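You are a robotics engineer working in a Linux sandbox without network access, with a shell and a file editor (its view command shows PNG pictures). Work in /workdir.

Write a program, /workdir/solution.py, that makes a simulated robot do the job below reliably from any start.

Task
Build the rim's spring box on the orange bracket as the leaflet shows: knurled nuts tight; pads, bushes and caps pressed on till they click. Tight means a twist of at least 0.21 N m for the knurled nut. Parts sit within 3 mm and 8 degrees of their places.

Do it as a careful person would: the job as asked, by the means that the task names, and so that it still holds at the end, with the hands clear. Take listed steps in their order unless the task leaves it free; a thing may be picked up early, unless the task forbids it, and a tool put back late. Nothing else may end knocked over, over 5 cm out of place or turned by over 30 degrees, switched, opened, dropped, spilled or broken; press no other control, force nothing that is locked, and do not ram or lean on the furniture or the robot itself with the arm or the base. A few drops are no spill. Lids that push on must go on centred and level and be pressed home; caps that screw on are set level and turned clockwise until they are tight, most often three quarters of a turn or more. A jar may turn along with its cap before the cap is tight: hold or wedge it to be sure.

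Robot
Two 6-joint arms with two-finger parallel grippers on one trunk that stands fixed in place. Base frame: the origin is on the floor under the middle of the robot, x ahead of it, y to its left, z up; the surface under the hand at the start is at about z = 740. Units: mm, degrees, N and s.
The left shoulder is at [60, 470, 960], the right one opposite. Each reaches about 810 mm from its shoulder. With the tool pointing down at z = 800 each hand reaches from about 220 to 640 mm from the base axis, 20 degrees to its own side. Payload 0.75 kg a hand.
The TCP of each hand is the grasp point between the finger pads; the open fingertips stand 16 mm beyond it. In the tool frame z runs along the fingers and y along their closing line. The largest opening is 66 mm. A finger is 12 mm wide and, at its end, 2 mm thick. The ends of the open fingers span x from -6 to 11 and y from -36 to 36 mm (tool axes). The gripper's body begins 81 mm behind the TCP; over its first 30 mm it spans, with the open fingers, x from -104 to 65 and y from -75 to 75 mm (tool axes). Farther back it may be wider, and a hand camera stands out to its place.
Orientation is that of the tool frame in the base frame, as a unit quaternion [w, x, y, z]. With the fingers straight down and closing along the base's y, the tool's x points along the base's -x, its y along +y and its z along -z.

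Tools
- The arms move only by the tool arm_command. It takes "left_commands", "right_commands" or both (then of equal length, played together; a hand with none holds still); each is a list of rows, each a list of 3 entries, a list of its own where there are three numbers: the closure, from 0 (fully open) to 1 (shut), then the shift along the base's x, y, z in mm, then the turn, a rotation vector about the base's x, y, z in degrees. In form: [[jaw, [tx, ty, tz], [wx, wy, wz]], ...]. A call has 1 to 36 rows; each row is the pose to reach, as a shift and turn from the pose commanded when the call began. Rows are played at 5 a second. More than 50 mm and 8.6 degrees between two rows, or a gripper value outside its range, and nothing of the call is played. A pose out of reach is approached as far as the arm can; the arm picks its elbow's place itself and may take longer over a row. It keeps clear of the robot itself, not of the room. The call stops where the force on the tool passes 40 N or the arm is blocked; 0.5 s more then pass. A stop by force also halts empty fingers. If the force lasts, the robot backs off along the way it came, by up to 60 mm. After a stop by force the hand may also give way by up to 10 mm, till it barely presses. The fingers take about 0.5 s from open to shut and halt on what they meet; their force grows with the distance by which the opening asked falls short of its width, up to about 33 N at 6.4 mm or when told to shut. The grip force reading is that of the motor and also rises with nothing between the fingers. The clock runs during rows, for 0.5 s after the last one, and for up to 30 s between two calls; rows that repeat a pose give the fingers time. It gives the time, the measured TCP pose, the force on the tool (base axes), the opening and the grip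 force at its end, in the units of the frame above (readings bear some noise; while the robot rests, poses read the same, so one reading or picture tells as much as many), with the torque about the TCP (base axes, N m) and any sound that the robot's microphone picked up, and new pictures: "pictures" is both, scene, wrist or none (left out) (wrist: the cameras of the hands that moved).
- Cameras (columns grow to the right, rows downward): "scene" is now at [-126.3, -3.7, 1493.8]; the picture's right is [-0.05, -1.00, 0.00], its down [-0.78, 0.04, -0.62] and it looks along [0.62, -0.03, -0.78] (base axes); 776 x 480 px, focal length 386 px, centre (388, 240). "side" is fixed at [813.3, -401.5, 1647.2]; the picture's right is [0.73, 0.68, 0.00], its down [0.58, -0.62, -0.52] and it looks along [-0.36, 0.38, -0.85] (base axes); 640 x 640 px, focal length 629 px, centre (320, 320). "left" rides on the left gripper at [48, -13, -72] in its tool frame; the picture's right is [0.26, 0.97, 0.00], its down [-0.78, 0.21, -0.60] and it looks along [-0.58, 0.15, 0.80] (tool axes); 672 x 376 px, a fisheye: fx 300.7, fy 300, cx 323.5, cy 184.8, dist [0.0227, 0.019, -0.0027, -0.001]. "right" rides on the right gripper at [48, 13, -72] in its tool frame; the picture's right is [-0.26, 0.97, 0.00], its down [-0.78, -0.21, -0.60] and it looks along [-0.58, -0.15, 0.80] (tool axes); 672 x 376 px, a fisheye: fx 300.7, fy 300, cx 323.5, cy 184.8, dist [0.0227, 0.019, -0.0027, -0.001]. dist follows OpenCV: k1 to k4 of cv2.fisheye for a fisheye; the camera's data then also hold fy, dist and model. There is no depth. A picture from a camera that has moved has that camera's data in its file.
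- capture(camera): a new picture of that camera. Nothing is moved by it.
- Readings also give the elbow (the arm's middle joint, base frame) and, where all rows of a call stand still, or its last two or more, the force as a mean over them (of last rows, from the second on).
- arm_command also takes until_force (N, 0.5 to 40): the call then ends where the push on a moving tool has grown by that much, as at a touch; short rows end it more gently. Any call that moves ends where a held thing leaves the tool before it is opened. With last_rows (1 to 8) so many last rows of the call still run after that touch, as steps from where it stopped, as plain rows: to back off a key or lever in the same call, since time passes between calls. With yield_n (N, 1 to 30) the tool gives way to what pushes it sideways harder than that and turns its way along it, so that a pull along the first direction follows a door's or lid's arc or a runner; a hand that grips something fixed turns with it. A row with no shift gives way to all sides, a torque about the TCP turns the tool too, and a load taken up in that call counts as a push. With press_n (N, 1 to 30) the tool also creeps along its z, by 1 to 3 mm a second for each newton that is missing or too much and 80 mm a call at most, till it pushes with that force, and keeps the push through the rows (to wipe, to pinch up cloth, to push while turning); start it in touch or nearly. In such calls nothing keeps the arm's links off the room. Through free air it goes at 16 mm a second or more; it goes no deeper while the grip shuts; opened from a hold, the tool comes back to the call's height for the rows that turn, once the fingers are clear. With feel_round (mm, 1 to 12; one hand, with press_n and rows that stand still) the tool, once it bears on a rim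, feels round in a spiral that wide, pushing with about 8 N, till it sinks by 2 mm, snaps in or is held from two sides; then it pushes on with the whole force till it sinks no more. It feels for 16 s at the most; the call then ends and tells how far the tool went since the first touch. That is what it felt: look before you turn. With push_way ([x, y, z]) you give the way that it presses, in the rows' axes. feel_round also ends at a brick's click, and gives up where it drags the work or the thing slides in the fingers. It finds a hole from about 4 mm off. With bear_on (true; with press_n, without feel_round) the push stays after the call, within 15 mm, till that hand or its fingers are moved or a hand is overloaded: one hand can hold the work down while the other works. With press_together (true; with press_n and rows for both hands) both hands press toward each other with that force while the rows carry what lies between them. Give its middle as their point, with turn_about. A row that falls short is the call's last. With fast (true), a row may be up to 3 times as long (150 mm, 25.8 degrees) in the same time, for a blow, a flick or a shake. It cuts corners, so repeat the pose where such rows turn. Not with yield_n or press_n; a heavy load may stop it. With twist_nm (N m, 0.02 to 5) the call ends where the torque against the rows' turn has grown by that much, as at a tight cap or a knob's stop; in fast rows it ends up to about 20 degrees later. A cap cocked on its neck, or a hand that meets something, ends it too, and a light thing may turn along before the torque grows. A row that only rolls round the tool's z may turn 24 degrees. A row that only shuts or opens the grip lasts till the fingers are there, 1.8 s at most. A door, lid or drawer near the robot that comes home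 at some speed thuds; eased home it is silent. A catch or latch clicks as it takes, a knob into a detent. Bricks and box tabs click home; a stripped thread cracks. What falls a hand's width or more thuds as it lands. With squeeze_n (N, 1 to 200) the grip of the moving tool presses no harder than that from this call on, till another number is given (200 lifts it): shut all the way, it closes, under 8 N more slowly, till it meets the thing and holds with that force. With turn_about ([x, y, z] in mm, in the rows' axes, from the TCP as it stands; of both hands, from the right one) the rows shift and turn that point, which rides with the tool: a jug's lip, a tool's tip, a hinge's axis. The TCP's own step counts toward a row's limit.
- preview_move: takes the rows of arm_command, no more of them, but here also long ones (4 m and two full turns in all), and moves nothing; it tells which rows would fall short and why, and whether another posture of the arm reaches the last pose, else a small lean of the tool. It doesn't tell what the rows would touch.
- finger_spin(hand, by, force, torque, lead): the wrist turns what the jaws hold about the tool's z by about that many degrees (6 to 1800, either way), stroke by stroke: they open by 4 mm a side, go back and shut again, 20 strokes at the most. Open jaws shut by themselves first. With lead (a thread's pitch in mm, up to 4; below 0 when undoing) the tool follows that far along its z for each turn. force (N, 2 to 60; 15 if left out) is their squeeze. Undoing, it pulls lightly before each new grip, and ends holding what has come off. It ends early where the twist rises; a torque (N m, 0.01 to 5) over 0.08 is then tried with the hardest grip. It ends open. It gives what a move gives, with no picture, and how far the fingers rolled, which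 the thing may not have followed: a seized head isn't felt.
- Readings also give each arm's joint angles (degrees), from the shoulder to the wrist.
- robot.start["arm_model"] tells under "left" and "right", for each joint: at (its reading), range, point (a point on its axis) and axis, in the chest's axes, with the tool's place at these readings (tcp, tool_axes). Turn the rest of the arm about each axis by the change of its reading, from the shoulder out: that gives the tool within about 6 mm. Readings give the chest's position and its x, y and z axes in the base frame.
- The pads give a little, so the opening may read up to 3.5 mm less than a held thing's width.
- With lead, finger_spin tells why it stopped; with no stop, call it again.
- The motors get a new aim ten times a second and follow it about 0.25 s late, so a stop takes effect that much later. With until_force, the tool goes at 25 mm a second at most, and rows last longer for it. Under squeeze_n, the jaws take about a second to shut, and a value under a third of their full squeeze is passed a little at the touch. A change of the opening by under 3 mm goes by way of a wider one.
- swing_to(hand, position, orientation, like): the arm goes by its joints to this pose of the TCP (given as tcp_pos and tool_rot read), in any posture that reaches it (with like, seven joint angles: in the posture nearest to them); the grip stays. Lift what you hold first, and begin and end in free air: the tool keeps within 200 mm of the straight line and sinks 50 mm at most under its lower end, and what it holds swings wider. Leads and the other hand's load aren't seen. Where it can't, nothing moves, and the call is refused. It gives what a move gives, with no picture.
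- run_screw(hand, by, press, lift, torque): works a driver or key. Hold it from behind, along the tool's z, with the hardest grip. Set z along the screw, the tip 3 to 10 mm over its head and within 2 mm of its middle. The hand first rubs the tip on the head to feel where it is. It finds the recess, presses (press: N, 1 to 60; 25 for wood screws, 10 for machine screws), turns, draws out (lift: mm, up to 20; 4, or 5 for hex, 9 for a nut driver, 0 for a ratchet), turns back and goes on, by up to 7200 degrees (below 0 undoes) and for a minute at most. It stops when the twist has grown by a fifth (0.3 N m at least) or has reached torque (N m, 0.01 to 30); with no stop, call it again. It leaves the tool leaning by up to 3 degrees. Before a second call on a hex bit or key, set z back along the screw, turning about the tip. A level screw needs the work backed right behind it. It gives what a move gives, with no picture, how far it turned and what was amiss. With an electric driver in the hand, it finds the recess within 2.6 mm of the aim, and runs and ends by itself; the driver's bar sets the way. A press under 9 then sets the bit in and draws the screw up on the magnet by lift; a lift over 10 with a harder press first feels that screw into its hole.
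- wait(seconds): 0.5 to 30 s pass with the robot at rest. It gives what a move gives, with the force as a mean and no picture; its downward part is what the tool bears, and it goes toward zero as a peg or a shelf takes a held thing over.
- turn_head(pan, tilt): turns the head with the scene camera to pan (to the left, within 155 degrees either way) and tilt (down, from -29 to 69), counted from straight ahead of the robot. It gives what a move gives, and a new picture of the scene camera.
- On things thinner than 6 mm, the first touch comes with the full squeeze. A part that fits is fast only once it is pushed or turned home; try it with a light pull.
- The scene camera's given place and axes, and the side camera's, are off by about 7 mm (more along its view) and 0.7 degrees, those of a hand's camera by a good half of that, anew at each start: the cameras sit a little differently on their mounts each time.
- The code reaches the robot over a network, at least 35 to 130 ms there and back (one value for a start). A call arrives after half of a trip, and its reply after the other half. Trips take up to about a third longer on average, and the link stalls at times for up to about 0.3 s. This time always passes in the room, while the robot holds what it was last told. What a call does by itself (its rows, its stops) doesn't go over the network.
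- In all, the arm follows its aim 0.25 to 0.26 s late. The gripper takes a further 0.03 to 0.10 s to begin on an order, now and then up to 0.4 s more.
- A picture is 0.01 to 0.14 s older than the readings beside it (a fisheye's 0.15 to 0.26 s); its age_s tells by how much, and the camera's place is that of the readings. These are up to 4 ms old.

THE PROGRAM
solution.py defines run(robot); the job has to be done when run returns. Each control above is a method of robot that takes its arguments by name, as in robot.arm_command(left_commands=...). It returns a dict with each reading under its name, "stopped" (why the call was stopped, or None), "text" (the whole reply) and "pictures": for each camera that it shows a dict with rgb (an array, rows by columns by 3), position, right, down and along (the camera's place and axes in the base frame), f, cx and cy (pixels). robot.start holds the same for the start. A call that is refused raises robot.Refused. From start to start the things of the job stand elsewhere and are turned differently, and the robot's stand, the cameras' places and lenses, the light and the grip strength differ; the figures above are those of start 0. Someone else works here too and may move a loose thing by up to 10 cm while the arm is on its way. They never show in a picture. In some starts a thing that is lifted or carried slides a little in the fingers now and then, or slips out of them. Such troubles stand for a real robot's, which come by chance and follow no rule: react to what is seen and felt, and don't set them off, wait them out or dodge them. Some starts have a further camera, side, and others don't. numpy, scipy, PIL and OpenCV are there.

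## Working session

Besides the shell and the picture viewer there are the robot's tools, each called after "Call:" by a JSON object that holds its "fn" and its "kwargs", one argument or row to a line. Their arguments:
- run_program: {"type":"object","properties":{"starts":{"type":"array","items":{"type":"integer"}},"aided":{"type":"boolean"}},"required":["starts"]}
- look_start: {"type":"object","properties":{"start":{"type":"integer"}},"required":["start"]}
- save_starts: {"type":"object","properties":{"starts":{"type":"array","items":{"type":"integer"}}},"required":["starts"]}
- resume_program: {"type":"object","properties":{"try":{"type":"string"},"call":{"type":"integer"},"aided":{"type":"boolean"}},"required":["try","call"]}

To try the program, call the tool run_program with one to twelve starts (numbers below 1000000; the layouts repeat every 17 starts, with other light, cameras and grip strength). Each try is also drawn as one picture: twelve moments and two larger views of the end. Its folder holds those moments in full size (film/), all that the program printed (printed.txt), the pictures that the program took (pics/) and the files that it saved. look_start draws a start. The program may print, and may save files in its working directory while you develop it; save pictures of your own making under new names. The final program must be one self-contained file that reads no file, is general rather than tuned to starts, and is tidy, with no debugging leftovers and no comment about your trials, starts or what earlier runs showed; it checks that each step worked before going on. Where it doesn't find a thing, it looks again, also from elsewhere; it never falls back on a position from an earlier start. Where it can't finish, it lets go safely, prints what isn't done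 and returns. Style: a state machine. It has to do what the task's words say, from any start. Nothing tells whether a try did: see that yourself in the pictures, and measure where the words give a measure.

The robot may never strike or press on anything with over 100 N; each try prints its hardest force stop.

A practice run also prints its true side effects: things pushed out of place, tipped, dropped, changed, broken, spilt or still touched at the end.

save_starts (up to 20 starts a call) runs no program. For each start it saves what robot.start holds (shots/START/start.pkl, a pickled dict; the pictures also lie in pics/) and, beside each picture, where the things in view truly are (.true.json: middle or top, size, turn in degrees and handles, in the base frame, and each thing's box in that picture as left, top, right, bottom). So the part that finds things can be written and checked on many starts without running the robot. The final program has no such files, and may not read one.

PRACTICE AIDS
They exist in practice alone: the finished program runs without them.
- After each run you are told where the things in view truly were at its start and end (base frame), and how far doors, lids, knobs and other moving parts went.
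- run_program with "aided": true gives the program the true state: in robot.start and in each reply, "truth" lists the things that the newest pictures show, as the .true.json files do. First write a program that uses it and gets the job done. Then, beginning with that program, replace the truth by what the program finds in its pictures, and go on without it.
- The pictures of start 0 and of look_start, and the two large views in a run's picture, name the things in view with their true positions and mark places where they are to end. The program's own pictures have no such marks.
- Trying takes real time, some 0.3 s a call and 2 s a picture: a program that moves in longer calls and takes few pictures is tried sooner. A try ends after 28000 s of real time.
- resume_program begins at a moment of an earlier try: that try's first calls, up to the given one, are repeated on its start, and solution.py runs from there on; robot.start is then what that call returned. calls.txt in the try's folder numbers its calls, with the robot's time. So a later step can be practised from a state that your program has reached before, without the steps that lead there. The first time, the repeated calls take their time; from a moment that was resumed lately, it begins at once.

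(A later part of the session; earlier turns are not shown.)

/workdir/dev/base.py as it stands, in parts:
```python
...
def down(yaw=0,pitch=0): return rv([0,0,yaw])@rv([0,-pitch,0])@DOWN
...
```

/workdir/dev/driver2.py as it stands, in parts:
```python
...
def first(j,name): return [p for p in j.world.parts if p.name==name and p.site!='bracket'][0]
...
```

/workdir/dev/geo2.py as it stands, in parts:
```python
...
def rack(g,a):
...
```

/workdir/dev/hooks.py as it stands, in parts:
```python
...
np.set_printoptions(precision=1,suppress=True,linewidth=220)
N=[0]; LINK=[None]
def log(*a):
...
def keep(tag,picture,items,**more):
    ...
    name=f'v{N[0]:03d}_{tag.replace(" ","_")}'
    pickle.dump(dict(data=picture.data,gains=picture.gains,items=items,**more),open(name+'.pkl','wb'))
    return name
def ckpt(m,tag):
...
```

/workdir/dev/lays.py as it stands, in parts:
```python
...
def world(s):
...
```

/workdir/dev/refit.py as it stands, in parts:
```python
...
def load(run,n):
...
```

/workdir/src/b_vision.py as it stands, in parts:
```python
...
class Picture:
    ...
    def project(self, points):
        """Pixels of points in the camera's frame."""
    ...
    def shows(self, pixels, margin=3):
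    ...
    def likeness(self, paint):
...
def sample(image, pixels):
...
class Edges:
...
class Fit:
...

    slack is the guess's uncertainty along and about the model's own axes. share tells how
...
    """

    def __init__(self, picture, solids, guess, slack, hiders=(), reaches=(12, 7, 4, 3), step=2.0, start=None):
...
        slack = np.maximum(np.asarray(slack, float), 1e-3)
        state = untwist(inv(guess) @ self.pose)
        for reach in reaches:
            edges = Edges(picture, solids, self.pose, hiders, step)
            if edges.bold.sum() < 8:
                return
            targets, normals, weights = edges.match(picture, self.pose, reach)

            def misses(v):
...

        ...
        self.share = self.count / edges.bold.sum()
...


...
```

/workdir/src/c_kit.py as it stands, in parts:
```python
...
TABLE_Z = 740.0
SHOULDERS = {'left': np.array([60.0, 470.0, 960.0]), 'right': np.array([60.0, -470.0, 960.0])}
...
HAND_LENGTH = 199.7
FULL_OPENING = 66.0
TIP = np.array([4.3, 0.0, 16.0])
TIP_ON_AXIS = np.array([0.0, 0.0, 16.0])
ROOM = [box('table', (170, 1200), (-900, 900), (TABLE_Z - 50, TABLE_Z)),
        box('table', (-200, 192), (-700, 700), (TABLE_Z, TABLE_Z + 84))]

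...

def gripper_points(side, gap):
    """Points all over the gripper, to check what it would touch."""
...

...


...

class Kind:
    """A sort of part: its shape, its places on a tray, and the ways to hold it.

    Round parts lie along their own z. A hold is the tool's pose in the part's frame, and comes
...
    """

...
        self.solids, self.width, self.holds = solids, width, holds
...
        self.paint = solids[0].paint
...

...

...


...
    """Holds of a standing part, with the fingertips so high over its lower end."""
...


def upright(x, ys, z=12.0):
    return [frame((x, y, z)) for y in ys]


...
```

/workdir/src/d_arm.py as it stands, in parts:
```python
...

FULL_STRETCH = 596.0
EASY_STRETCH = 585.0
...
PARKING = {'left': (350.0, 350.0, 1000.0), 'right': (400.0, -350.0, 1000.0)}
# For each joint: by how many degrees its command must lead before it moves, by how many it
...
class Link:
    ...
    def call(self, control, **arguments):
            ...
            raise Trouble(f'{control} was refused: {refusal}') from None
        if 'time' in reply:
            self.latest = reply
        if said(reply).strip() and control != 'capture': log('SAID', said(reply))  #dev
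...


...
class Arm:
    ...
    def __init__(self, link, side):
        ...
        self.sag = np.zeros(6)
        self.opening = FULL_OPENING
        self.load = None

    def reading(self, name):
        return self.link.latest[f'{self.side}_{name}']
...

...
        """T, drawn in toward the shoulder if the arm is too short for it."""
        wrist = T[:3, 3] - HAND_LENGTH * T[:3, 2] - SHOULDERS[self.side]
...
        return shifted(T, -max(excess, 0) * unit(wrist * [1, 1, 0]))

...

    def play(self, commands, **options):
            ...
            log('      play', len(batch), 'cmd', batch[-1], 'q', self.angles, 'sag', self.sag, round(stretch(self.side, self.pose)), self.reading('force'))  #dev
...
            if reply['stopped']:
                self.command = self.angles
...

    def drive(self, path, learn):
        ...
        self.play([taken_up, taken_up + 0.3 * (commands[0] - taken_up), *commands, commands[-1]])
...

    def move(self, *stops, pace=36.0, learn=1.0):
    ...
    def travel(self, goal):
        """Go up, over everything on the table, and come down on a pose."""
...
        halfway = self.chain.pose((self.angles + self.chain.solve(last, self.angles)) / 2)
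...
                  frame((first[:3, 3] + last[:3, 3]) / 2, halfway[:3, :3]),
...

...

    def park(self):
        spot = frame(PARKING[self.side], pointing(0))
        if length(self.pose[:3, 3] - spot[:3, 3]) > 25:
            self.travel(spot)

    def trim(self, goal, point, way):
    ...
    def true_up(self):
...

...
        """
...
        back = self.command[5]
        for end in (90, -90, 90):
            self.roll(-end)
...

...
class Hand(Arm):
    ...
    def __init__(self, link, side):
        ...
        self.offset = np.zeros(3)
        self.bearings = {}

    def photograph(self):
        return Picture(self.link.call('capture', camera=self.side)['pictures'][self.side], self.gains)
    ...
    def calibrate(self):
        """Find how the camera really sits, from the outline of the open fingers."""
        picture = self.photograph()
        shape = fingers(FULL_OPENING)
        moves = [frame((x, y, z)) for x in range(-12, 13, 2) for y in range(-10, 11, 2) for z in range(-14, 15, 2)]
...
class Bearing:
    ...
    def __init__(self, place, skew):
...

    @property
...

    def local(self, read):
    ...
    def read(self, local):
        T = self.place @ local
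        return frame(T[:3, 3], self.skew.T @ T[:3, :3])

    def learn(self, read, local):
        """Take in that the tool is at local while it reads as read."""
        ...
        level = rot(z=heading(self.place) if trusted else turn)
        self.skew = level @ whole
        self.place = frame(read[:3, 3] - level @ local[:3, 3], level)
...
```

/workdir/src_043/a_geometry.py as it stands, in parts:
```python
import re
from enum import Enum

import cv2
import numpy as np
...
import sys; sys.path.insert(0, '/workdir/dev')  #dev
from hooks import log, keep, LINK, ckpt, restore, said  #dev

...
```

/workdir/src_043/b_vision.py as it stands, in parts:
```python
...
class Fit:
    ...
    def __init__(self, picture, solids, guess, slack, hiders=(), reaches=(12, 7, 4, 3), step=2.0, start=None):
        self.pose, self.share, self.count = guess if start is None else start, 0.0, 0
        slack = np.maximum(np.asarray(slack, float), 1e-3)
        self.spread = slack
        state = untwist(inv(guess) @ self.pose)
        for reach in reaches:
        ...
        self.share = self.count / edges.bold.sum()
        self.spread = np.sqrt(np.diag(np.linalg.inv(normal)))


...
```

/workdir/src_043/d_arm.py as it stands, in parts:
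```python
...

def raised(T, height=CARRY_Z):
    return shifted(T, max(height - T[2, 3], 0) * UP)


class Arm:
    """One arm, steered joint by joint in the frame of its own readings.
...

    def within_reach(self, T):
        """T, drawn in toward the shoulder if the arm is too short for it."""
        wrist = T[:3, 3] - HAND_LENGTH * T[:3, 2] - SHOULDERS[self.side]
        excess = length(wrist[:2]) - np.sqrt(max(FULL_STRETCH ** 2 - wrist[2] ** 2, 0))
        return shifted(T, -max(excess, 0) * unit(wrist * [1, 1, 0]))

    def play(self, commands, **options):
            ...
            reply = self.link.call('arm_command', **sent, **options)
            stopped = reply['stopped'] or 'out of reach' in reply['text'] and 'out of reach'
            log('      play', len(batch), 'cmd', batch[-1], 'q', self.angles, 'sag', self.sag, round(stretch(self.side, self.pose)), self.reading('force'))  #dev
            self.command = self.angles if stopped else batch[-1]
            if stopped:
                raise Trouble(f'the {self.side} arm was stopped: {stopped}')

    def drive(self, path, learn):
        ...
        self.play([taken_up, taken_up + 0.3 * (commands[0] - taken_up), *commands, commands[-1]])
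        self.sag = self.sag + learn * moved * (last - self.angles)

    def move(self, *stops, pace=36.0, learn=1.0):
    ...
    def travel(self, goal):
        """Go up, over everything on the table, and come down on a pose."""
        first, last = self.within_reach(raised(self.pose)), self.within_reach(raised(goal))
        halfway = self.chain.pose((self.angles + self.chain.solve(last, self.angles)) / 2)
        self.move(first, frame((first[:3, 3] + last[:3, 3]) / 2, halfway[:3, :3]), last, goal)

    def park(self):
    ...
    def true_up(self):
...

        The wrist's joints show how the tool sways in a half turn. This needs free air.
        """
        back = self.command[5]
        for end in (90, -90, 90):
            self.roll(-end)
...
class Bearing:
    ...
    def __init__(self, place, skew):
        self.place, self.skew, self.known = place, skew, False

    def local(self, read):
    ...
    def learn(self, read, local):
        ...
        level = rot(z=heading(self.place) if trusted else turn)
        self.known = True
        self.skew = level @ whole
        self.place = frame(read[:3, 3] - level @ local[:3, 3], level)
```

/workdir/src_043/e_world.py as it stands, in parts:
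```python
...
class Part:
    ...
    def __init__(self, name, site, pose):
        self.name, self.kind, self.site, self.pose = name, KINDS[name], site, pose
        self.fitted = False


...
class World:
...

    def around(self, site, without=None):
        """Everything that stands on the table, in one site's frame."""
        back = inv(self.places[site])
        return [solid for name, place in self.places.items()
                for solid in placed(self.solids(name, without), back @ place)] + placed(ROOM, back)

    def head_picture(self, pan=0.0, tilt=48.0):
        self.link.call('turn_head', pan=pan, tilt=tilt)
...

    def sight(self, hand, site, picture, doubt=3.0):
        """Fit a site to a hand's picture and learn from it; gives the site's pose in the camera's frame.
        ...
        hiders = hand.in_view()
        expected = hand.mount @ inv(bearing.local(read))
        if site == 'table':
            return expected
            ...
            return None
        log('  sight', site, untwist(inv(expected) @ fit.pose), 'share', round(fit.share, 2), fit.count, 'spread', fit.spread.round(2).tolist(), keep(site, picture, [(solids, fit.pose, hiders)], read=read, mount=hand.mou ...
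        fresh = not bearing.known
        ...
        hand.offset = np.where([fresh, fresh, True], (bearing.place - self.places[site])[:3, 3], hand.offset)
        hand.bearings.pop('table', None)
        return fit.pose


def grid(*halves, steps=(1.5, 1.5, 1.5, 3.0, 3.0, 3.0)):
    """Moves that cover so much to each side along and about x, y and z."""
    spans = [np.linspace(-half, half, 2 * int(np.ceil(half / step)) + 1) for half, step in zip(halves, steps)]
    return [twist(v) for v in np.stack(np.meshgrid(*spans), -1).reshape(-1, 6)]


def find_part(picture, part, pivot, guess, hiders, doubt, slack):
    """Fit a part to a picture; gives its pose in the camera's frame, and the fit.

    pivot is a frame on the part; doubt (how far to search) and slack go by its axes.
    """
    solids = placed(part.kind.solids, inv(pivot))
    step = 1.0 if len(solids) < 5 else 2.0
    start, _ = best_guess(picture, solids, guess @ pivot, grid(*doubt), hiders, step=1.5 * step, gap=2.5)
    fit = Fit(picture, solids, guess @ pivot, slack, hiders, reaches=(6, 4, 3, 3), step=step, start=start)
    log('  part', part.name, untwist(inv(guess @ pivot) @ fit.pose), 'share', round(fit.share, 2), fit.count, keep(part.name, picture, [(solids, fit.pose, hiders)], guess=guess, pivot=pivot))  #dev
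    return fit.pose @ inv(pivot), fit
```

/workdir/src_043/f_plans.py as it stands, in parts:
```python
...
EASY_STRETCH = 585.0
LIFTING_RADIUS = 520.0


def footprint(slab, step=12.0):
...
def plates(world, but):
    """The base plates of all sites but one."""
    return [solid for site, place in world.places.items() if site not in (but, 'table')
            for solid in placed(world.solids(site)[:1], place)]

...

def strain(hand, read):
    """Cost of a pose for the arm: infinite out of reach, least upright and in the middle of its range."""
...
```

```bash
cd /workdir; ls -d src_043; python3 - <<'E'
import re
def sub(path, old, new, count=1):
    s=open(path).read(); assert old in s, (path, old[:60]); open(path,'w').write(s.replace(old,new,count))

# ---- kit
p='src/c_kit.py'
sub(p,"HAND_LENGTH = 199.7\n","ARM_LENGTH = 606.0\nHAND_LENGTH = 199.7\n")
s=open(p).read()
a=s.index('class Kind:'); 
s=s[:a]+'''class Kind:
    """A sort of part: its shape, its places on a tray, and the ways to hold it.

    Round parts lie along their own z. A hold is the tool's pose in the part's frame, and comes
    with a cost; width is what the fingers close on. A twin looks the same from both ends, and
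    face is what shows of a part that sits on a stud.
    """

    def __init__(self, solids, width, holds, tray, slots, twin=False, face=None):
        self.solids, self.width, self.holds = solids, width, holds
        self.tray, self.slots, self.twin, self.face = tray, slots, twin, face or solids
        self.paint = solids[0].paint
        self.is_round = isinstance(solids[0], Round)
        self.turns = range(-180, 180, 6) if self.is_round else (0,)
        corners = corners_of(solids)
        self.radius, self.height = np.linalg.norm(corners[:, :2], axis=1).max(), corners[:, 2].max()

    def rests(self, step):
        """The ways that it can come to rest over the origin of a level face: standing, then lying."""
        long, flat = self.height > 6 * self.radius, self.height < self.radius / 2
        standing = [frame(), frame(self.height * UP, rot(x=180))][:0 if long else 1 if self.twin else 2]
        lying = frame((0, 0, self.radius - 2 * long), rot(y=90 + 1.8 * long)) @ frame(-self.height / 2 * UP)
        return standing + [frame(R=rot(z=turn)) @ lying for turn in range(0, 180 if self.twin else 360, step) if not flat]

    def tumbling_holds(self):
        """Holds round its middle from every side, 15 degrees apart."""
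        return [tool_at(self.height / 2 * UP, pointing(0, lean), TIP - 3.5 * UP) for lean in range(0, 360, 15)]


def from_above(height):
    """Holds of a standing part, with the fingertips so high over its lower end."""
    return [(tool_at((0, 0, height), pointing(0, lean)), 0.1 * lean) for lean in range(0, 41, 5)]


def upright(x, ys, z=12.0):
    return [frame((x, y, z)) for y in ys]


def bore(paint, radius, z):
    """The mouth of a hole in a part's lower end."""
    return Hole(paint, radius, -z, frame(R=rot(x=180)))


FIN_HOLDS = [(tool_at(FIN, rot(y=-cant) @ pointing(-90), TIP_ON_AXIS), 1.8 * cant)
             for cant in range(0, 31, 2)]
PIN_SHANK_HOLDS = [(tool_at((5, 0, 60), rot(y=90 - lean)), 0.1 * lean) for lean in (0, 10, 20)]
CAP_END_HOLDS = [(tool_at((0, -1, 8.5), rot(x=90 + askew)), 0.6 * abs(askew))
                 for askew in (0, 6, -6, 12, -12, 18, -18, 24, -24)]
CAP_SIDE_HOLDS = [(tool_at((-4, 0, 11), rot(y=-90 - 28)), 0)]

KINDS = {
    'bush': Kind([Round('white', 6.8, 0, 4), Round('white', 12, 4, 14, bevel=1.0),
                  Hole('white', 4.8, 14), bore('white', 4.8, 0)],
                 24, from_above(8), 'left tray', upright(-26, (-75, -25))),
    'pad': Kind([Round('black', 11, 0, 16, bevel=2.5), bore('black', 3.8, 0)],
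                22, from_above(8), 'left tray', upright(-26, (25, 75))),
    'rocker': Kind(rocker_solids(), 4, FIN_HOLDS, 'rocker', [frame()]),
    'pin': Kind([Round('steel', 9, 0, 10.5, bevel=0.8), Round('steel', 5, 10.5, 135.5, bevel=1.2)],
                10, PIN_SHANK_HOLDS, 'rack', [frame((0, -68, 30), TO_LEFT)]),
    'pin cap': Kind([Round('blue', 9, 0, 17, bevel=1.0), bore('blue', 5.4, 0)],
                    18, CAP_SIDE_HOLDS, 'rack', [frame((0, 111.5, 30), TO_LEFT)]),
    'cup': Kind([Round('black', 16, 0, 9.7, mouth=14), Hole('black', 14.2, 9.7),
                 Hole('black', 6, 2.5), bore('black', 6, 0)],
                32, from_above(3), 'left tray', upright(26, (-25, 25))),
    'spring': Kind([Round('black', 12.4, 0, 41.5)],
                   25, from_above(20), 'right tray', upright(53.3, (75, 25)), twin=True),
    'keeper': Kind([Round('brass', 8, 0, 5), Round('brass', 13.5, 5, 13, bevel=2.0),
                    Hole('brass', 5.3, 13), bore('brass', 5.3, 0)],
                   28, from_above(5), 'right tray', upright(53.3, (-25, -75)),
                   face=[Round('brass', 13.6, 10.8, 13, bevel=1.0), Hole('brass', 5.3, 13)]),
    'washer': Kind([Round('steel', 11.8, 0, 2), Hole('steel', 5.3, 2)],
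                   24, from_above(-2) + from_above(0.5)[:4], 'right tray', upright(-0.5, (75, 25), 20.0), twin=True),
    'nut': Kind([Round('steel', 13.8, 0, 12, bevel=0.6), Hole('steel', 5.2, 12), bore('steel', 5.2, 0)],
                28, from_above(4), 'right tray', upright(-0.5, (-25, -75)), twin=True,
                face=[Round('steel', 13.6, 10.5, 12), Hole('steel', 5.2, 12)]),
    'thread cap': Kind([Round('red', 8, 0, 15, bevel=2.0), bore('red', 5.0, 0)],
                       16, from_above(5), 'right tray', upright(-52.3, (25, -25))),
}
'''
open(p,'w').write(s)

# ---- arm
p='src/d_arm.py'
sub(p,"FULL_STRETCH = 596.0\nCARRY_Z = 925.0\n","FULL_STRETCH = 596.0\nEASY_STRETCH = 585.0\nCARRY_Z = TABLE_Z + STUD_TOP + 28\n")
sub(p,'''def raised(T, height=CARRY_Z):
    return shifted(T, max(height - T[2, 3], 0) * UP)


''','')
sub(p,'''        self.opening = FULL_OPENING

    def reading''','''        self.opening = FULL_OPENING
        self.load = None

    def reading''')
sub(p,"        self.bearings = {}\n        self.load = None\n","        self.bearings = {}\n")
sub(p,'''    def within_reach(self, T):
        """T, drawn in toward the shoulder if the arm is too short for it."""
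        wrist = T[:3, 3] - HAND_LENGTH * T[:3, 2] - SHOULDERS[self.side]
        excess = length(wrist[:2]) - np.sqrt(max(FULL_STRETCH ** 2 - wrist[2] ** 2, 0))
        return shifted(T, -max(excess, 0) * unit(wrist * [1, 1, 0]))
''','''    def within_reach(self, T, reach=FULL_STRETCH):
        """T, drawn in toward the shoulder if the arm is too short for it."""
        wrist = T[:3, 3] - HAND_LENGTH * T[:3, 2] - SHOULDERS[self.side]
        excess = length(wrist[:2]) - np.sqrt(max(reach ** 2 - wrist[2] ** 2, 0))
        return shifted(T, -max(excess, 0) * unit(wrist * [1, 1, 0]))

    def over(self, T):
        """An easy pose above T, in which the hand and its load pass over everything on the table."""
        tilt = rotvec(Rotation.align_vectors([-UP], [T[:3, 2]])[0].as_matrix())
        R = rot(*(unit(tilt) * max(length(tilt) - 28, 0))) @ T[:3, :3]
        points = [TIP, *(carry(self.load.pose, corners_of(self.load.kind.solids)) if self.load else [])]
        height = max(T[2, 3], CARRY_Z - (points @ R[2]).min())
        return self.within_reach(frame((*T[:2, 3], height), R), EASY_STRETCH - 5)
''')
sub(p,'''            stopped = reply['stopped'] or 'out of reach' in reply['text'] and 'out of reach'
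''','')
sub(p,'''            self.command = self.angles if stopped else batch[-1]
            if stopped:
                raise Trouble(f'the {self.side} arm was stopped: {stopped}')
''','''            self.command = batch[-1]
            if reply['stopped']:
                self.command = self.angles
                raise Trouble(f'the {self.side} arm was {reply["stopped"]}')
            if 'out of reach' in reply['text'] and np.abs(self.angles + self.sag - self.command).max() > 2.5:
                self.command = self.angles + self.sag
                raise Trouble(f'the {self.side} arm does not reach')
''')
sub(p,"        self.sag = self.sag + learn * moved * (last - self.angles)\n","        self.sag = self.sag + learn * moved * np.clip(last - self.angles, -3, 3)\n")
sub(p,'''        first, last = self.within_reach(raised(self.pose)), self.within_reach(raised(goal))
        halfway = self.chain.pose((self.angles + self.chain.solve(last, self.angles)) / 2)
        self.move(first, frame((first[:3, 3] + last[:3, 3]) / 2, halfway[:3, :3]), last, goal)
''','''        first, last = self.over(self.pose), self.over(goal)
        halfway = self.chain.pose((self.angles + self.chain.solve(last, self.angles)) / 2)
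        self.move(shifted(self.pose, (first - self.pose)[2, 3] / 2 * UP), first,
                  frame((first[:3, 3] + last[:3, 3]) / 2, halfway[:3, :3]),
                  last, shifted(goal, (last - goal)[2, 3] / 2 * UP), goal)

    def rise(self, height=40.0):
        self.move(shifted(self.pose, height * UP), pace=10)
''')
sub(p,'''        The wrist's joints show how the tool sways in a half turn. This needs free air.
        """
        back = self.command[5]
''','''        The wrist's joints show how the tool sways in a half turn through free air.
        """
        self.travel(self.within_reach(frame(self.pose[:3, 3] * [1, 1, 0] + (CARRY_Z + 30) * UP, pointing(0)), 500))
        back = self.command[5]
''')
sub(p,'''        self.place, self.skew, self.known = place, skew, False
''','''        self.place, self.skew, self.first = place, skew, None

    @property
    def known(self):
        return self.first is not None
''')
sub(p,'''        self.known = True
        self.skew = level @ whole
        self.place = frame(read[:3, 3] - level @ local[:3, 3], level)
''','''        self.skew = level @ whole
        self.place = frame(read[:3, 3] - level @ local[:3, 3], level)
        self.first = self.first if self.known else self.place
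''')

# ---- vision: how much of the inside has the right paint, and how well all edges are borne out
p='src/b_vision.py'
sub(p,'''    slack is the guess's uncertainty along and about the model's own axes. share tells how
    much of the outline was found again, and spread how uncertain the result still is.
''','''    slack is the guess's uncertainty along and about the model's own axes. share tells how
    much of the outline was found again, and cover how much of it has the right paint inside.
''')
sub(p,'''        self.pose, self.share, self.count = guess if start is None else start, 0.0, 0
        slack = np.maximum(np.asarray(slack, float), 1e-3)
        self.spread = slack
''','''        self.pose, self.share, self.cover, self.count = guess if start is None else start, 0.0, 0.0, 0
        slack = np.maximum(np.asarray(slack, float), 1e-3)
''')
sub(p,'''            if edges.bold.sum() < 8:
                self.share = 0.0
                return
            targets''','''            if edges.bold.sum() < 8:
                return
            targets''')
sub(p,'''        self.spread = np.sqrt(np.diag(np.linalg.inv(normal)))
''','''        pixels, normals = edges.in_picture(picture, self.pose)
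        self.cover = float(edges.paint_along(picture, pixels - 3.5 * normals)[edges.bold].mean())
''')
E
```

```text
src_043
```

```bash
cd /workdir; python3 - <<'E'
def sub(path, old, new, count=1):
    s=open(path).read(); assert old in s, (path, old[:60]); open(path,'w').write(s.replace(old,new,count))
import re
p='src/c_kit.py'
s=open(p).read()
s=s.replace('''def bore(paint, radius, z):
    """The mouth of a hole in a part's lower end."""
    return Hole(paint, radius, -z, frame(R=rot(x=180)))''','''def bore(paint, radius):
    """The mouth of a hole in a part's lower end."""
    return Hole(paint, radius, 0, frame(R=rot(x=180)))''')
s=re.sub(r"(bore\('\w+', [\d.]+), 0\)",r"\1)",s)
s=s.replace("self.turns = range(-180, 180, 6) if self.is_round else (0,)","self.turns = np.array([frame(R=rot(z=turn)) for turn in range(0, 360 if self.is_round else 1, 6)])")
s=s.replace("for turn in range(0, 180 if self.twin else 360, step) if not flat]","for turn in turns if not flat]")
s=s.replace("        return standing + [frame(R","        turns = range(90, 270 if self.twin else 450, step)\n        return standing + [frame(R")
s=s.replace("TIP_ON_AXIS = np.array([0.0, 0.0, 16.0])\n","TIP_ON_AXIS = np.array([0.0, 0.0, 16.0])\nTIP_CORNER = np.array([-0.7, 0.0, 16.0])\n")
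s=s.replace('def gripper_points(side, gap):','@lru_cache\ndef gripper_points(side, gap):')
open(p,'w').write(s)
sub('src/a_geometry.py','from enum import Enum\n','from enum import Enum\nfrom functools import lru_cache\n')
sub('src/a_geometry.py','LINK, ckpt, restore, said','LINK, TRUTH, ckpt, restore, said, truth')

p='src/d_arm.py'
sub(p,'''        T = self.place @ local
        return frame(T[:3, 3], self.skew.T @ T[:3, :3])
''','''        T = self.place @ local
        T[..., :3, :3] = self.skew.T @ T[..., :3, :3]
        return T
''')
sub(p,"        if 'time' in reply:\n","        if reply.get('truth'): TRUTH[0] = reply['truth']  #dev\n        if 'time' in reply:\n")

p='src/b_vision.py'
s=open(p).read()
s+='''

def evidence(picture, solids, pose, hiders):
    """By how many mm a model's edges that show in the picture, inner ones too, exceed those that do not."""
    edges = Edges(picture, solids, pose, hiders, 1.0)
    pixels, normals = edges.in_picture(picture, pose)
    colour = sample(picture.rgb, pixels[:, None] + np.arange(-2, 3)[:, None] * normals[:, None])
    slope = np.linalg.norm(colour[:, 2:] - colour[:, :-2], axis=2).max(1)
    return float(((slope - 12) / (slope + 12)).sum())
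'''
open(p,'w').write(s)

p='src/e_world.py'
sub(p,"        self.fitted = False\n","        self.fitted = self.strayed = False\n")
sub(p,'''        pan=0.0''' if False else '''    def head_picture(self, pan=0.0, tilt=48.0):''','''    def head_picture(self, pan, tilt):''')
sub(p,''', 'spread', fit.spread.round(2).tolist()''','')
sub(p,'''        expected = hand.mount @ inv(bearing.local(read))
''','''        expected = self.expect(hand, site)
''')
sub(p,'''    def sight(self, hand, site''','''    def expect(self, hand, site):
        """A site's pose in the frame of a hand's camera, by the readings."""
        return hand.mount @ inv(self.bearing(hand, site).local(hand.pose))

    def sight(self, hand, site''')
sub(p,'''        hand.bearings.pop('table', None)
        return fit.pose
''','''        hand.bearings.pop('table', None)
        return fit.pose

    def floors(self, site):
        """Points all over the faces on which a part can come to rest at a site."""
        faces = [((200, -520), (720, 520, 0))] * (site == 'table')
        faces += [(corners.min(0), corners.max(0)) for corners in (corners_of([s]) for s in self.solids(site))
                  if np.ptp(corners[:, :2], axis=0).prod() > 8000]
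        return [np.stack(np.meshgrid(np.arange(low[0], high[0], 5), np.arange(low[1], high[1], 5), high[2]), -1).reshape(-1, 3)
                for low, high in faces]

    def leads(self, picture, views, scene, kind):
        """Where a picture shows a patch that may be a part of some kind: (score, site, point), best first.

        views holds each site's pose in the camera's frame, and scene all the solids known to be there.
        """
        inner = 0.65 * min(kind.radius, max(kind.height / 2, 0.7 * kind.radius), 6 if kind.height > 100 else 20)
        outer = min(np.hypot(kind.radius, kind.height / 2), 2 * kind.radius) + 3
        ring = np.array([rot(z=turn)[:2, 0] for turn in range(0, 360, 30)])
        found = []
        for site, view in views.items():
            for feet in self.floors(site):
                middle = carry(view, feet + min(kind.radius, kind.height / 2) * UP)
                shown = picture.shows(picture.project(middle), 8) & (middle[:, 2] > 0)
                feet, middle = feet[shown], middle[shown]
                if len(feet):
                    distance = np.linalg.norm(middle, axis=1)
                    spokes = ring * (picture.focal[0] / distance)[:, None, None]
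                    inside, outside = (picture.project(middle)[:, None] + radius * spokes for radius in (inner, outer))
                    contrast = np.linalg.norm(sample(picture.rgb, inside) - sample(picture.rgb, outside), axis=2)
                    score = np.percentile(contrast / (contrast + 25), 30, axis=1) * sample(picture.likeness(kind.paint), inside).mean(1)
                    best = np.flatnonzero(score > 0.15)
                    free = first_hit(scene, np.zeros(3), unit(middle[best]))[0] > distance[best]
                    free &= clearance(scene, middle[best, None]) > min(kind.height / 2 - 0.5, 4)
                    found += [(score[k], site, feet[k], middle[k]) for k in best[free]]
        leads = []
        for lead in sorted(found, key=lambda lead: -lead[0]):
            if len(leads) < 4 and all(length(lead[3] - other[3]) > 25 for other in leads):
                leads.append(lead)
        return [lead[:3] for lead in leads]
''')
s=open(p).read()
a=s.index('def find_part(')
s=s[:a]+'''def find_part(picture, solids, pivot, guess, hiders, doubt, slack):
    """Fit a part's solids to a picture; gives its pose in the camera's frame, and the fit.

    pivot is a frame on the part; doubt (how far to search) and slack go by its axes.
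    """
    solids = placed(solids, inv(pivot))
    step = 1.0 if len(solids) < 5 else 2.0
    start, _ = best_guess(picture, solids, guess @ pivot, grid(*doubt), hiders, step=1.5 * step, gap=2.5)
    fit = Fit(picture, solids, guess @ pivot, slack, hiders, reaches=(6, 4, 3, 3), step=step, start=start)
    log('  part', untwist(inv(guess @ pivot) @ fit.pose), 'share', round(fit.share, 2), 'cover', round(fit.cover, 2), fit.count, keep('part', picture, [(solids, fit.pose, hiders)], guess=guess, pivot=pivot))  #dev
    return fit.pose @ inv(pivot), fit


def identify(picture, kind, foot, scene):
    """How a part lies best near a point of a level face (a frame in the camera's); gives a score and its pose."""
    sight_line = np.linspace(0, 1, 30)[:, None] * foot[:3, 3]
    hiders = [solid for solid in scene if clearance([solid], sight_line) < 25 + kind.height / 2]
    long = kind.height > 100
    along = max(kind.height / 2 - kind.radius, 0) + 7.5
    tries = []
    for rest in kind.rests(5 if long else 15):
        lying = abs(rest[2, 2]) < 0.5
        level = frame(R=rot(z=np.degrees(np.arctan2(rest[1, 2], rest[0, 2])) * lying))
        solids = placed(kind.solids, inv(level) @ rest)
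        moves = [frame((x, y, 0)) for x in np.linspace(-along, along, 15 if along > 9 else 7) for y in np.linspace(-7.5, 7.5, 7)]
        pose, score = best_guess(picture, solids, foot @ level, moves, hiders, step=2.5, gap=2.0)
        tries.append((score + (not lying), solids, pose, inv(level) @ rest))
    results = []
    for _, solids, pose, rest in sorted(tries, key=lambda one: -one[0])[:8]:
        fit = Fit(picture, solids, pose, (4, 4, 1.5, 0.3, 0.3, 8), hiders, reaches=(5, 4, 3, 3), step=1.0)
        proof = evidence(picture, solids, fit.pose, hiders) / (2 * np.pi * kind.radius + 2 * kind.height)
        results.append((fit.share * min(fit.cover + 0.4, 1) * min(fit.count / 30, 1) + 0.3 * proof, fit.pose @ rest))
    return max(results, key=lambda result: result[0])
'''
open(p,'w').write(s)

p='src/f_plans.py'
sub(p,"EASY_STRETCH = 585.0\n","")
sub(p,"LIFTING_RADIUS = 520.0\n","LIFTING_RADIUS = 520.0\nBEARABLE_COST = 130.0\n")
s=open(p).read()
a=s.index('def strain(')
s=s[:a]+'''def strain(side, reads):
    """Cost of each of some poses for an arm: infinite out of its range, least upright and in the middle of it."""
    def angle(a, b):
        return np.degrees(np.arccos(np.clip((a * b).sum(-1), -1, 1)))

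    along = reads[:, :3, 2]
    wrist = reads[:, :3, 3] - HAND_LENGTH * along - SHOULDERS[side]
    reach = np.linalg.norm(wrist, axis=1)
    droop = (np.arccos(np.minimum(reach / ARM_LENGTH, 1)) - np.arcsin(wrist[:, 2] / reach))[:, None]
    ahead = unit(wrist * [1, 1, 0])
    forearm = np.cos(droop) * ahead - np.sin(droop) * UP
    hinge = unit(np.cross(forearm, along))
    swivel, bend, roll = angle(hinge, np.cross(UP, ahead)), angle(forearm, along), angle(hinge, reads[:, :3, 1])
    tilt = angle(along, -UP)
    cost = (np.maximum(reach - 560, 0) / 10) ** 2 + (np.maximum(28 - bend, 0) / 4) ** 2 + roll * 0.03 + tilt * 0.25
    possible = (reach < FULL_STRETCH - 3) & (reach > 250) & (swivel < 80) & (bend > 12) & (bend < 116) & (roll < 140) & (tilt < 62)
    return np.where(possible, cost, np.inf)


def crowding(world, site, part, hand, tools):
    """Cost of each of some tool poses for how near the gripper comes to other things."""
    body = np.vstack([gripper_points(hand.side, part.kind.width + more) for more in (0, 12)])
    at_tips = body[:, 2] > TIP[2] - 8
    points = np.array([carry(tool, body) for tool in tools])
    near = [solid for solid in world.around(site, part) if clearance([solid], tools[0][None, :3, 3]) < 170]
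    room = clearance(near, points[:, ~at_tips])
    for solid in near:
        underfoot = corners_of([solid])[:, 2].max() < carry(tools[0], TIP)[2] + 1
        room = np.minimum(room, clearance([solid], points[:, at_tips]) + 9 * underfoot)
    return np.maximum(9 - room, 0) * 3 + np.maximum(2 - room, 0) * 30


def best_approach(world, hand, site, part, seat, hold, rise=0.0):
    """The best turn about its own axis for a part that is to be at seat in some hold; and its cost."""
    bearing = world.bearing(hand, site)
    seats = seat @ part.kind.turns
    costs = np.maximum(strain(hand.side, bearing.read(seats @ hold)),
                       strain(hand.side, bearing.read(frame(10 * UP) @ seats @ frame(rise * UP) @ hold)))
    best = (seat, np.inf)
    for batch in np.array_split(np.argsort(costs), max(len(costs) // 6, 1)):
        if costs[batch[0]] >= best[1]:
            break
        total = costs[batch] + crowding(world, site, part, hand, seats[batch] @ hold)
        best = min(best, (seats[batch[np.argmin(total)]], total.min()), key=lambda option: option[1])
    return best


def choose_hold(world, hand, part, holds, seat=None, rise=0.0):
    """The hold that suits both where a part lies and its seat, the part's pose turned to suit that, and the cost."""
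    options = []
    for hold, penalty in holds:
        turned, cost = best_approach(world, hand, part.site, part, part.pose, hold)
        cost += penalty
        if seat is not None and part.kind.is_round and np.isfinite(cost):
            cost += best_approach(world, hand, 'bracket', part, seat, hold, rise)[1]
        options.append((hold, turned, cost))
        if len(options) > 2 and options[-3][2] < min(options[-2][2], cost, 15):
            break
    return min(options, key=lambda option: option[2])


def free_spots(world, part):
    """Places on the table, well apart, with room round them for a part and the fingers; the roomiest first."""
    points = np.array([(x, y, 8.0) for x in range(280, 531, 25) for y in range(-325, 326, 25)])
    things = [solid for solid in world.around('table', part) if solid.paint != 'table']
    room = clearance(things, points[:, None]) - part.kind.height / 2
    spots = []
    for k in np.argsort(0.03 * np.abs(points[:, 1]) - np.minimum(room, 60)):
        if room[k] > 20 and all(length(points[k, :2] - spot[:2, 3]) > 90 for spot in spots):
            spots.append(frame(points[k] * [1, 1, 0]))
    return spots[:8]


def plan_regrasp(world, hands, part, onward):
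    """The first of up to three moves by which a part gets to lie handy, on the table.

    onward gives the cost of going on from a pose there. Gives the hand, its hold, where it is to lay
    the part, and the hold that it ends in: the part may tip by one step as it is set down.
    """
    holds = part.kind.tumbling_holds()
    berths = [spot @ rest for spot in free_spots(world, part) for rest in part.kind.rests(60) if rest[2, 2] > -0.5]

    def costs(site, pose):
        return [[best_approach(world, hand, site, part, pose, hold)[1] for hold in holds] for hand in hands]

    take = np.array([costs('table', berth) for berth in berths])
    tipped = np.array([np.roll(take, -tip, 2) + 15 * abs(tip) for tip in (-1, 0, 1)])
    leave, rest = tipped.min(0), np.array([onward(berth) for berth in berths])
    for _ in range(2):
        rest = np.minimum(rest, 60 + (take + (leave + rest[:, None, None]).min(0)).min((1, 2)))
    total = costs(part.site, part.pose) + leave + rest[:, None, None]
    berth, hand, hold = best = np.unravel_index(np.argmin(total), total.shape)
    log('regrasp', hands[hand].side, 'hold', 15 * hold, 'tip', np.argmin(tipped[:, berth, hand, hold]) - 1, berths[berth][:3, 3], berths[berth][:3, 2], 'total', total[best], 'rest', rest[berth])  #dev
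    if total[best] > 3 * BEARABLE_COST:
        raise Trouble(f'no hand can get at the {part.name}')
    last = (hold + np.argmin(tipped[:, berth, hand, hold]) - 1) % len(holds)
    return hands[hand], holds[hold], berths[berth], holds[last]
'''
open(p,'w').write(s)

s=open('dev/hooks.py').read()
s=s.replace("N=[0]; LINK=[None]","N=[0]; LINK=[None]; TRUTH=[None]")
s=s.replace("items=items,**more","items=items,truth=TRUTH[0],**more")
s+='''
NAMES={'bush':'bush','pad':'pad','rocker':'rocker','pin':'hinge pin','pin cap':'pin cap','cup':'cup','spring':'spring','keeper':'keeper','washer':'washer','nut':'nut','thread cap':'thread cap'}
def truth(name):
    t=TRUTH[0]
    if not t: return ''
    if isinstance(t,dict): t=t.get('things',t)
    try: return 'TRUE '+' '.join(str([round(v,1) for v in x['centre']])+('T%d'%x['tilt'] if x.get('tilt',0)>6 else '') for x in t if x['name'].endswith(name)).replace(', ',',')
    except Exception as e: return 'TRUE? '+str(t)[:300]
'''
open('dev/hooks.py','w').write(s)
E
python3 -c "
import json,glob
d=json.load(open(sorted(glob.glob('/workdir/shots/0/pics/*scene*.true.json'))[0])); print(list(d)); print(d['things'][3]); print(sorted({t['name'] for t in d['things']}))"
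```

```text
['time_s', 'things']
{'name': 'spring cup', 'centre': [471.0, 290.0, 757.0], 'size': [32.0, 32.0, 10.0], 'yaw': -117.0, 'tilt': 0, 'foot_top_z': [752.0, 762.0], 'box': [245, 231, 260, 244]}
['bump pad', 'coil spring', 'hinge pin', 'keeper washer', 'knurled nut', 'mounting bush', 'pin cap', 'rim bracket', 'rocker plate', 'spring cup', 'spring keeper', 'thread cap']
```

```bash
cd /workdir; cat > src/g_job.py <<'E'
from f_plans import *  #dev

# ----------------------------------------------------------------------------
# Skills
# ----------------------------------------------------------------------------

HEAD_ANGLES = [(0.0, 48.0), (-12.0, 56.0), (12.0, 42.0)]


class Missing(Trouble):
    """A part is not where it was thought to be."""


def squared(pose):
    """A part's pose in the tool's frame, once the fingers have turned it square to their faces."""
    nearest = pose[:3, np.argmax(np.abs(pose[1, :3]))]
    if abs(pose[1, 2]) < 0.7 and abs(nearest[1]) < 0.999:
        return pose
    turn = Rotation.align_vectors([[0, np.sign(nearest[1]), 0]], [nearest])[0].as_matrix()
    return frame(TIP - turn @ TIP, turn) @ pose


class Job:
    """What the two hands can do with the kit."""

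    def __init__(self, robot):
        self.link = Link(robot)
        self.hands = {side: Hand(self.link, side) for side in SHOULDERS}
        self.world = World(self.link)

    def other(self, hand):
        return self.hands['left' if hand.side == 'right' else 'right']

    # Looking

    def survey(self):
        """Find all sites anew with the head, from other angles if need be; gives the picture."""
        for hand in self.hands.values():
            hand.park()
            hand.bearings.clear()
        for pan, tilt in HEAD_ANGLES:
            picture = self.world.head_picture(pan, tilt)
            missing = self.world.survey(picture)
            if not missing:
                return picture
        raise Trouble(f'the {missing[0]} is not to be seen')

    def look(self, hand, site, doubt=3.0):
        picture = hand.photograph()
        seen = self.world.sight(hand, site, picture, doubt)
        if seen is None:
            raise Trouble(f'the {site} is not where it was')
        return picture, seen

    def viewpoint(self, hand, site, point, distance, turn=0.0):
        """A pose, clear of everything, from which the hand sees a point of a site between its open fingers."""
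        bearing, things = self.world.bearing(hand, site), self.world.around(site)
        target, body = carry(bearing.place, point), gripper_points(hand.side, FULL_OPENING)
        heading_out = rot(z=outward(hand.side, target))
        for more in (0, 20, 40, 70, 110):
            spot = (-5 if distance > 100 else -25, 0, distance + more)
            views = [tool_at(target, heading_out @ rot(y=-lean) @ pointing(turn), spot) for lean in range(0, 46, 5)]
            view = next((view for view in views if stretch(hand.side, view) < EASY_STRETCH), views[-1])
            if clearance(things, carry(bearing.local(view), body)) > 18:
                break
        return view

    def get_bearing(self, hand, site, point):
        """Have a first look at a site from well above, if this hand has not seen it yet."""
        bearing = self.world.bearing(hand, site)
        if not bearing.known and site != 'table':
            hand.travel(self.viewpoint(hand, site, point, 115))
            self.look(hand, site, 30)
        return bearing

    def rehearse(self, hand, tool):
        """Look at the bracket with the open hand from a pose in which a load will hide much of it."""
        hand.opening = FULL_OPENING
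        bearing = self.get_bearing(hand, 'bracket', HINGE)
        hand.travel(bearing.read(tool))
        self.look(hand, 'bracket', 8)

    def inspect(self, hand, part, seat, span):
        """How far along its axis, within a span, a part sits from its seat; None if it is not there."""
        picture, seen = self.look(hand, 'bracket', 8)
        hiders = hand.in_view() + placed(self.world.solids('bracket', part), seen)
        half, guess = np.ptp(span) / 2, seen @ seat @ frame(np.mean(span) * UP)
        found, fit = find_part(picture, part.kind.face, frame(), guess, hiders, (1.5, 1.5, half, 0, 0, 0), (0.7, 0.7, half, 1, 1, 1))
        log('INSPECT', part.name, untwist(inv(seen @ seat) @ found), round(fit.share, 2), round(fit.cover, 2), truth(part.name))  #dev
        return (inv(seen @ seat) @ found)[2, 3] if fit.share > 0.4 and fit.cover > 0.4 else None

    def look_for(self, hand, part, point, distance, turn=0.0):
        """Look round a point of the table for a part; gives finds as (score, site, pose), best first."""
        world = self.world
        hand.opening = FULL_OPENING
        hand.travel(self.viewpoint(hand, 'table', point, distance, turn))
        picture = hand.photograph()
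        away = {site: clearance(world.solids(site)[:1], carry(world.seen_from(site, 'table'), [point]))
                for site in world.places if site != 'table' and world.solids(site)}
        if min(away.values()) < 130:
            world.sight(hand, min(away, key=away.get), picture, 8)
        views = {site: world.expect(hand, site) for site in (*away, 'table')}
        scene = hand.in_view() + world.scene(views)
        finds = []
        for _, site, foot in world.leads(picture, views, scene, part.kind):
            if distance > 100 or length(carry(world.seen_from('table', site), foot) - point) < 25 + part.kind.height / 2:
                score, pose = identify(picture, part.kind, views[site] @ frame(foot), scene)
                finds.append((score, site, inv(views[site]) @ pose))
        finds.sort(key=lambda find: -find[0])
        log('LOOK FOR', part.name, np.array(point), distance, [(round(s, 2), site, world.on_table(site, p, part).round().tolist(), p[:3, 2].round(1).tolist()) for s, site, p in finds], truth(part.name), keep('hunt', picture, [(part.kind.solids, views[site] @ p, scene) for _, site, p in finds], views=views, scene=scene, name=part.name, places=world.places.copy(), floors={s: world.floors(s) for s in views if s != 'table'}))  #dev
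        return finds

    def confirm(self, part, site, pose):
        """Look closely at a find, along its axis if it lies; gives whether it is the part, and notes where."""
        for _ in range(2):
            point = self.world.on_table(site, pose, part)
            hand, turn = self.nearer_hand(point), 0.0
            axis = self.world.seen_from('table', site)[:3, :3] @ pose[:3, 2]
            if abs(axis[2]) < 0.5:
                turn = wrap(2 * (np.degrees(np.arctan2(axis[1], axis[0])) - outward(hand.side, point))) / 2
            finds = self.look_for(hand, part, point, 60 + 0.25 * part.kind.height, turn)
            if not finds or finds[0][0] < 0.55:
                return False
            _, site, pose = finds[0]
            if abs(pose[2, 2]) > 0.5:
                break
        part.site, part.pose, part.strayed = site, pose, True
        return True

    def nearer_hand(self, point):
        """The hand on a point's side of the table, with the other one out of its way."""
        hand = self.hands['left' if point[1] > 0 else 'right']
        self.other(hand).park()
        return hand

    def hunt(self, part, last):
        """Look for a stray part: where the head sees something like it, round its last place, then all over."""
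        world, picture = self.world, self.survey()
        views = {site: inv(picture.told) @ place for site, place in world.places.items()}
        leads = [(score, carry(world.seen_from('table', site), foot))
                 for score, site, foot in world.leads(picture, views, world.scene(views), part.kind)]
        leads.sort(key=lambda lead: length(lead[1] - last) / 800 - lead[0])
        log('HUNT', part.name, last, [(round(float(s), 2), p.round().tolist()) for s, p in leads], keep('head', picture, [], views=views, scene=world.scene(views), name=part.name, places=world.places.copy(), floors={s: world.floors(s) for s in views if s != 'table'}))  #dev
        points = [point for _, point in leads[:1]] + [last] + [point for _, point in leads[1:]]
        points += [np.array([x, y, 0.0]) for y in (-220, -1, 220) for x in (330, 560)]
        for k, point in enumerate(points):
            if all(length(point - earlier) > 40 for earlier in points[:k]):
                finds = self.look_for(self.nearer_hand(point), part, point, 125)
                if any(self.confirm(part, site, pose) for score, site, pose in finds[:2] if score > 0.4):
                    return True
        return False

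    # Moving the bracket

    def bracket_places(self):
        """Where the bracket stands by what each hand has seen of it since the survey."""
        bearings = [hand.bearings.get('bracket') for hand in self.hands.values()]
        return [self.world.places['bracket'] @ inv(bearing.first) @ bearing.place
                for bearing in bearings if bearing and bearing.known]

    def drag(self, goal):
        """Take the bracket by the corner of a lug and slide it to a spot (x, y, heading)."""
        world, place = self.world, self.world.places['bracket']
        grips = [(self.hands[side], tool_at((-63.5, 52 * way, 34), pointing(0, lean)))
                 for lean in range(0, 50, 3) for side, way in (('left', 1), ('right', -1))]
        hand, grip = next((pair for pair in grips if stretch(pair[0].side, place @ pair[1]) < EASY_STRETCH), grips[-1])
        log('drag', hand.side, rotvec(grip[:3, :3] @ pointing(0).T))  #dev
        bearing = world.bearing(hand, 'bracket')
        hand.opening = 36
        hand.travel(bearing.read(shifted(grip, (-20, 0, 85))))
        self.look(hand, 'bracket', 30)
        hand.move(bearing.read(shifted(grip, (0, 0, 32))))
        self.look(hand, 'bracket')
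        hand.opening = 20
        hand.move(bearing.read(grip), pace=6)
        hand.settle(bearing.read(grip), 2.0, 2.0)
        hand.jaws(0, squeeze_n=200)
        log('gap', hand.gap)  #dev
        self.look(hand, 'bracket')
        hand.offset = bearing.place[:3, 3] - place[:3, 3]
        body = gripper_points(hand.side, 20)
        path = [p for p in slide_path(world, goal) if clearance(ROOM[1:], carry(p @ grip, body)) > 14]
        held, sag = inv(bearing.place) @ hand.pose, hand.sag
        for want in path + path[-1:]:
            want = shifted(want, hand.offset)
            now = hand.pose @ inv(held)
            level = frame(now[:3, 3] * [1, 1, 0] + bearing.place[2, 3] * UP, rot(z=heading(now)))
            hand.move(want @ inv(bearing.place) @ level @ held, pace=8, learn=0.5)
            now = hand.pose @ inv(held)
            bearing.place = frame(now[:3, 3], rot(z=heading(now)))
            self.look(hand, 'bracket', 8)
            log('lag', want[:2, 3], offset_of(want, bearing.place), 'sag', hand.sag - sag)  #dev
        hand.sag = sag
        hand.relax()
        hand.jaws(22)
        hand.rise(30)

    # Taking a part

    def locate(self, hand, part, hold, first):
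        """Look at a part from the hand that is about to take it, and correct its place."""
        picture, seen = self.look(hand, part.site, 8 if first else 3)
        if part.site == part.name:
            return
        pivot = inv(part.pose) @ frame(carry(part.pose @ hold, TIP))
        hiders = hand.in_view() + placed(self.world.solids(part.site, part), seen)
        turn = 2.0 if abs(part.pose[2, 2]) < 0.5 else 0.0
        doubt, slack = (6, 6, 0, 0, 0, 0), (4, 4, 0.3, turn / 2, turn / 2, turn)
        if part.strayed:
            slack = (20, 20, 2 if part.site == 'table' else 0.5, turn / 4, turn / 4, 4 * turn)
            doubt = (27 if part.site == 'table' else 9,) * 2 + (0, 0, 0, 3 * turn) if first else doubt
        found, fit = find_part(picture, part.kind.solids, pivot, seen @ part.pose, hiders, doubt, slack)
        if fit.share < 0.45 or fit.cover < 0.3:
            raise Missing(f'the {part.name} is not where it was')
        part.pose = inv(seen) @ found

    def pick(self, hand, part, hold):
        """Take a part in a hold, and measure how it sits in the fingers."""
        world, site, width = self.world, part.site, part.kind.width
        hand.opening = width + (14 if part.strayed else 22)
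        bearing = self.get_bearing(hand, site, carry(part.pose @ hold, TIP))
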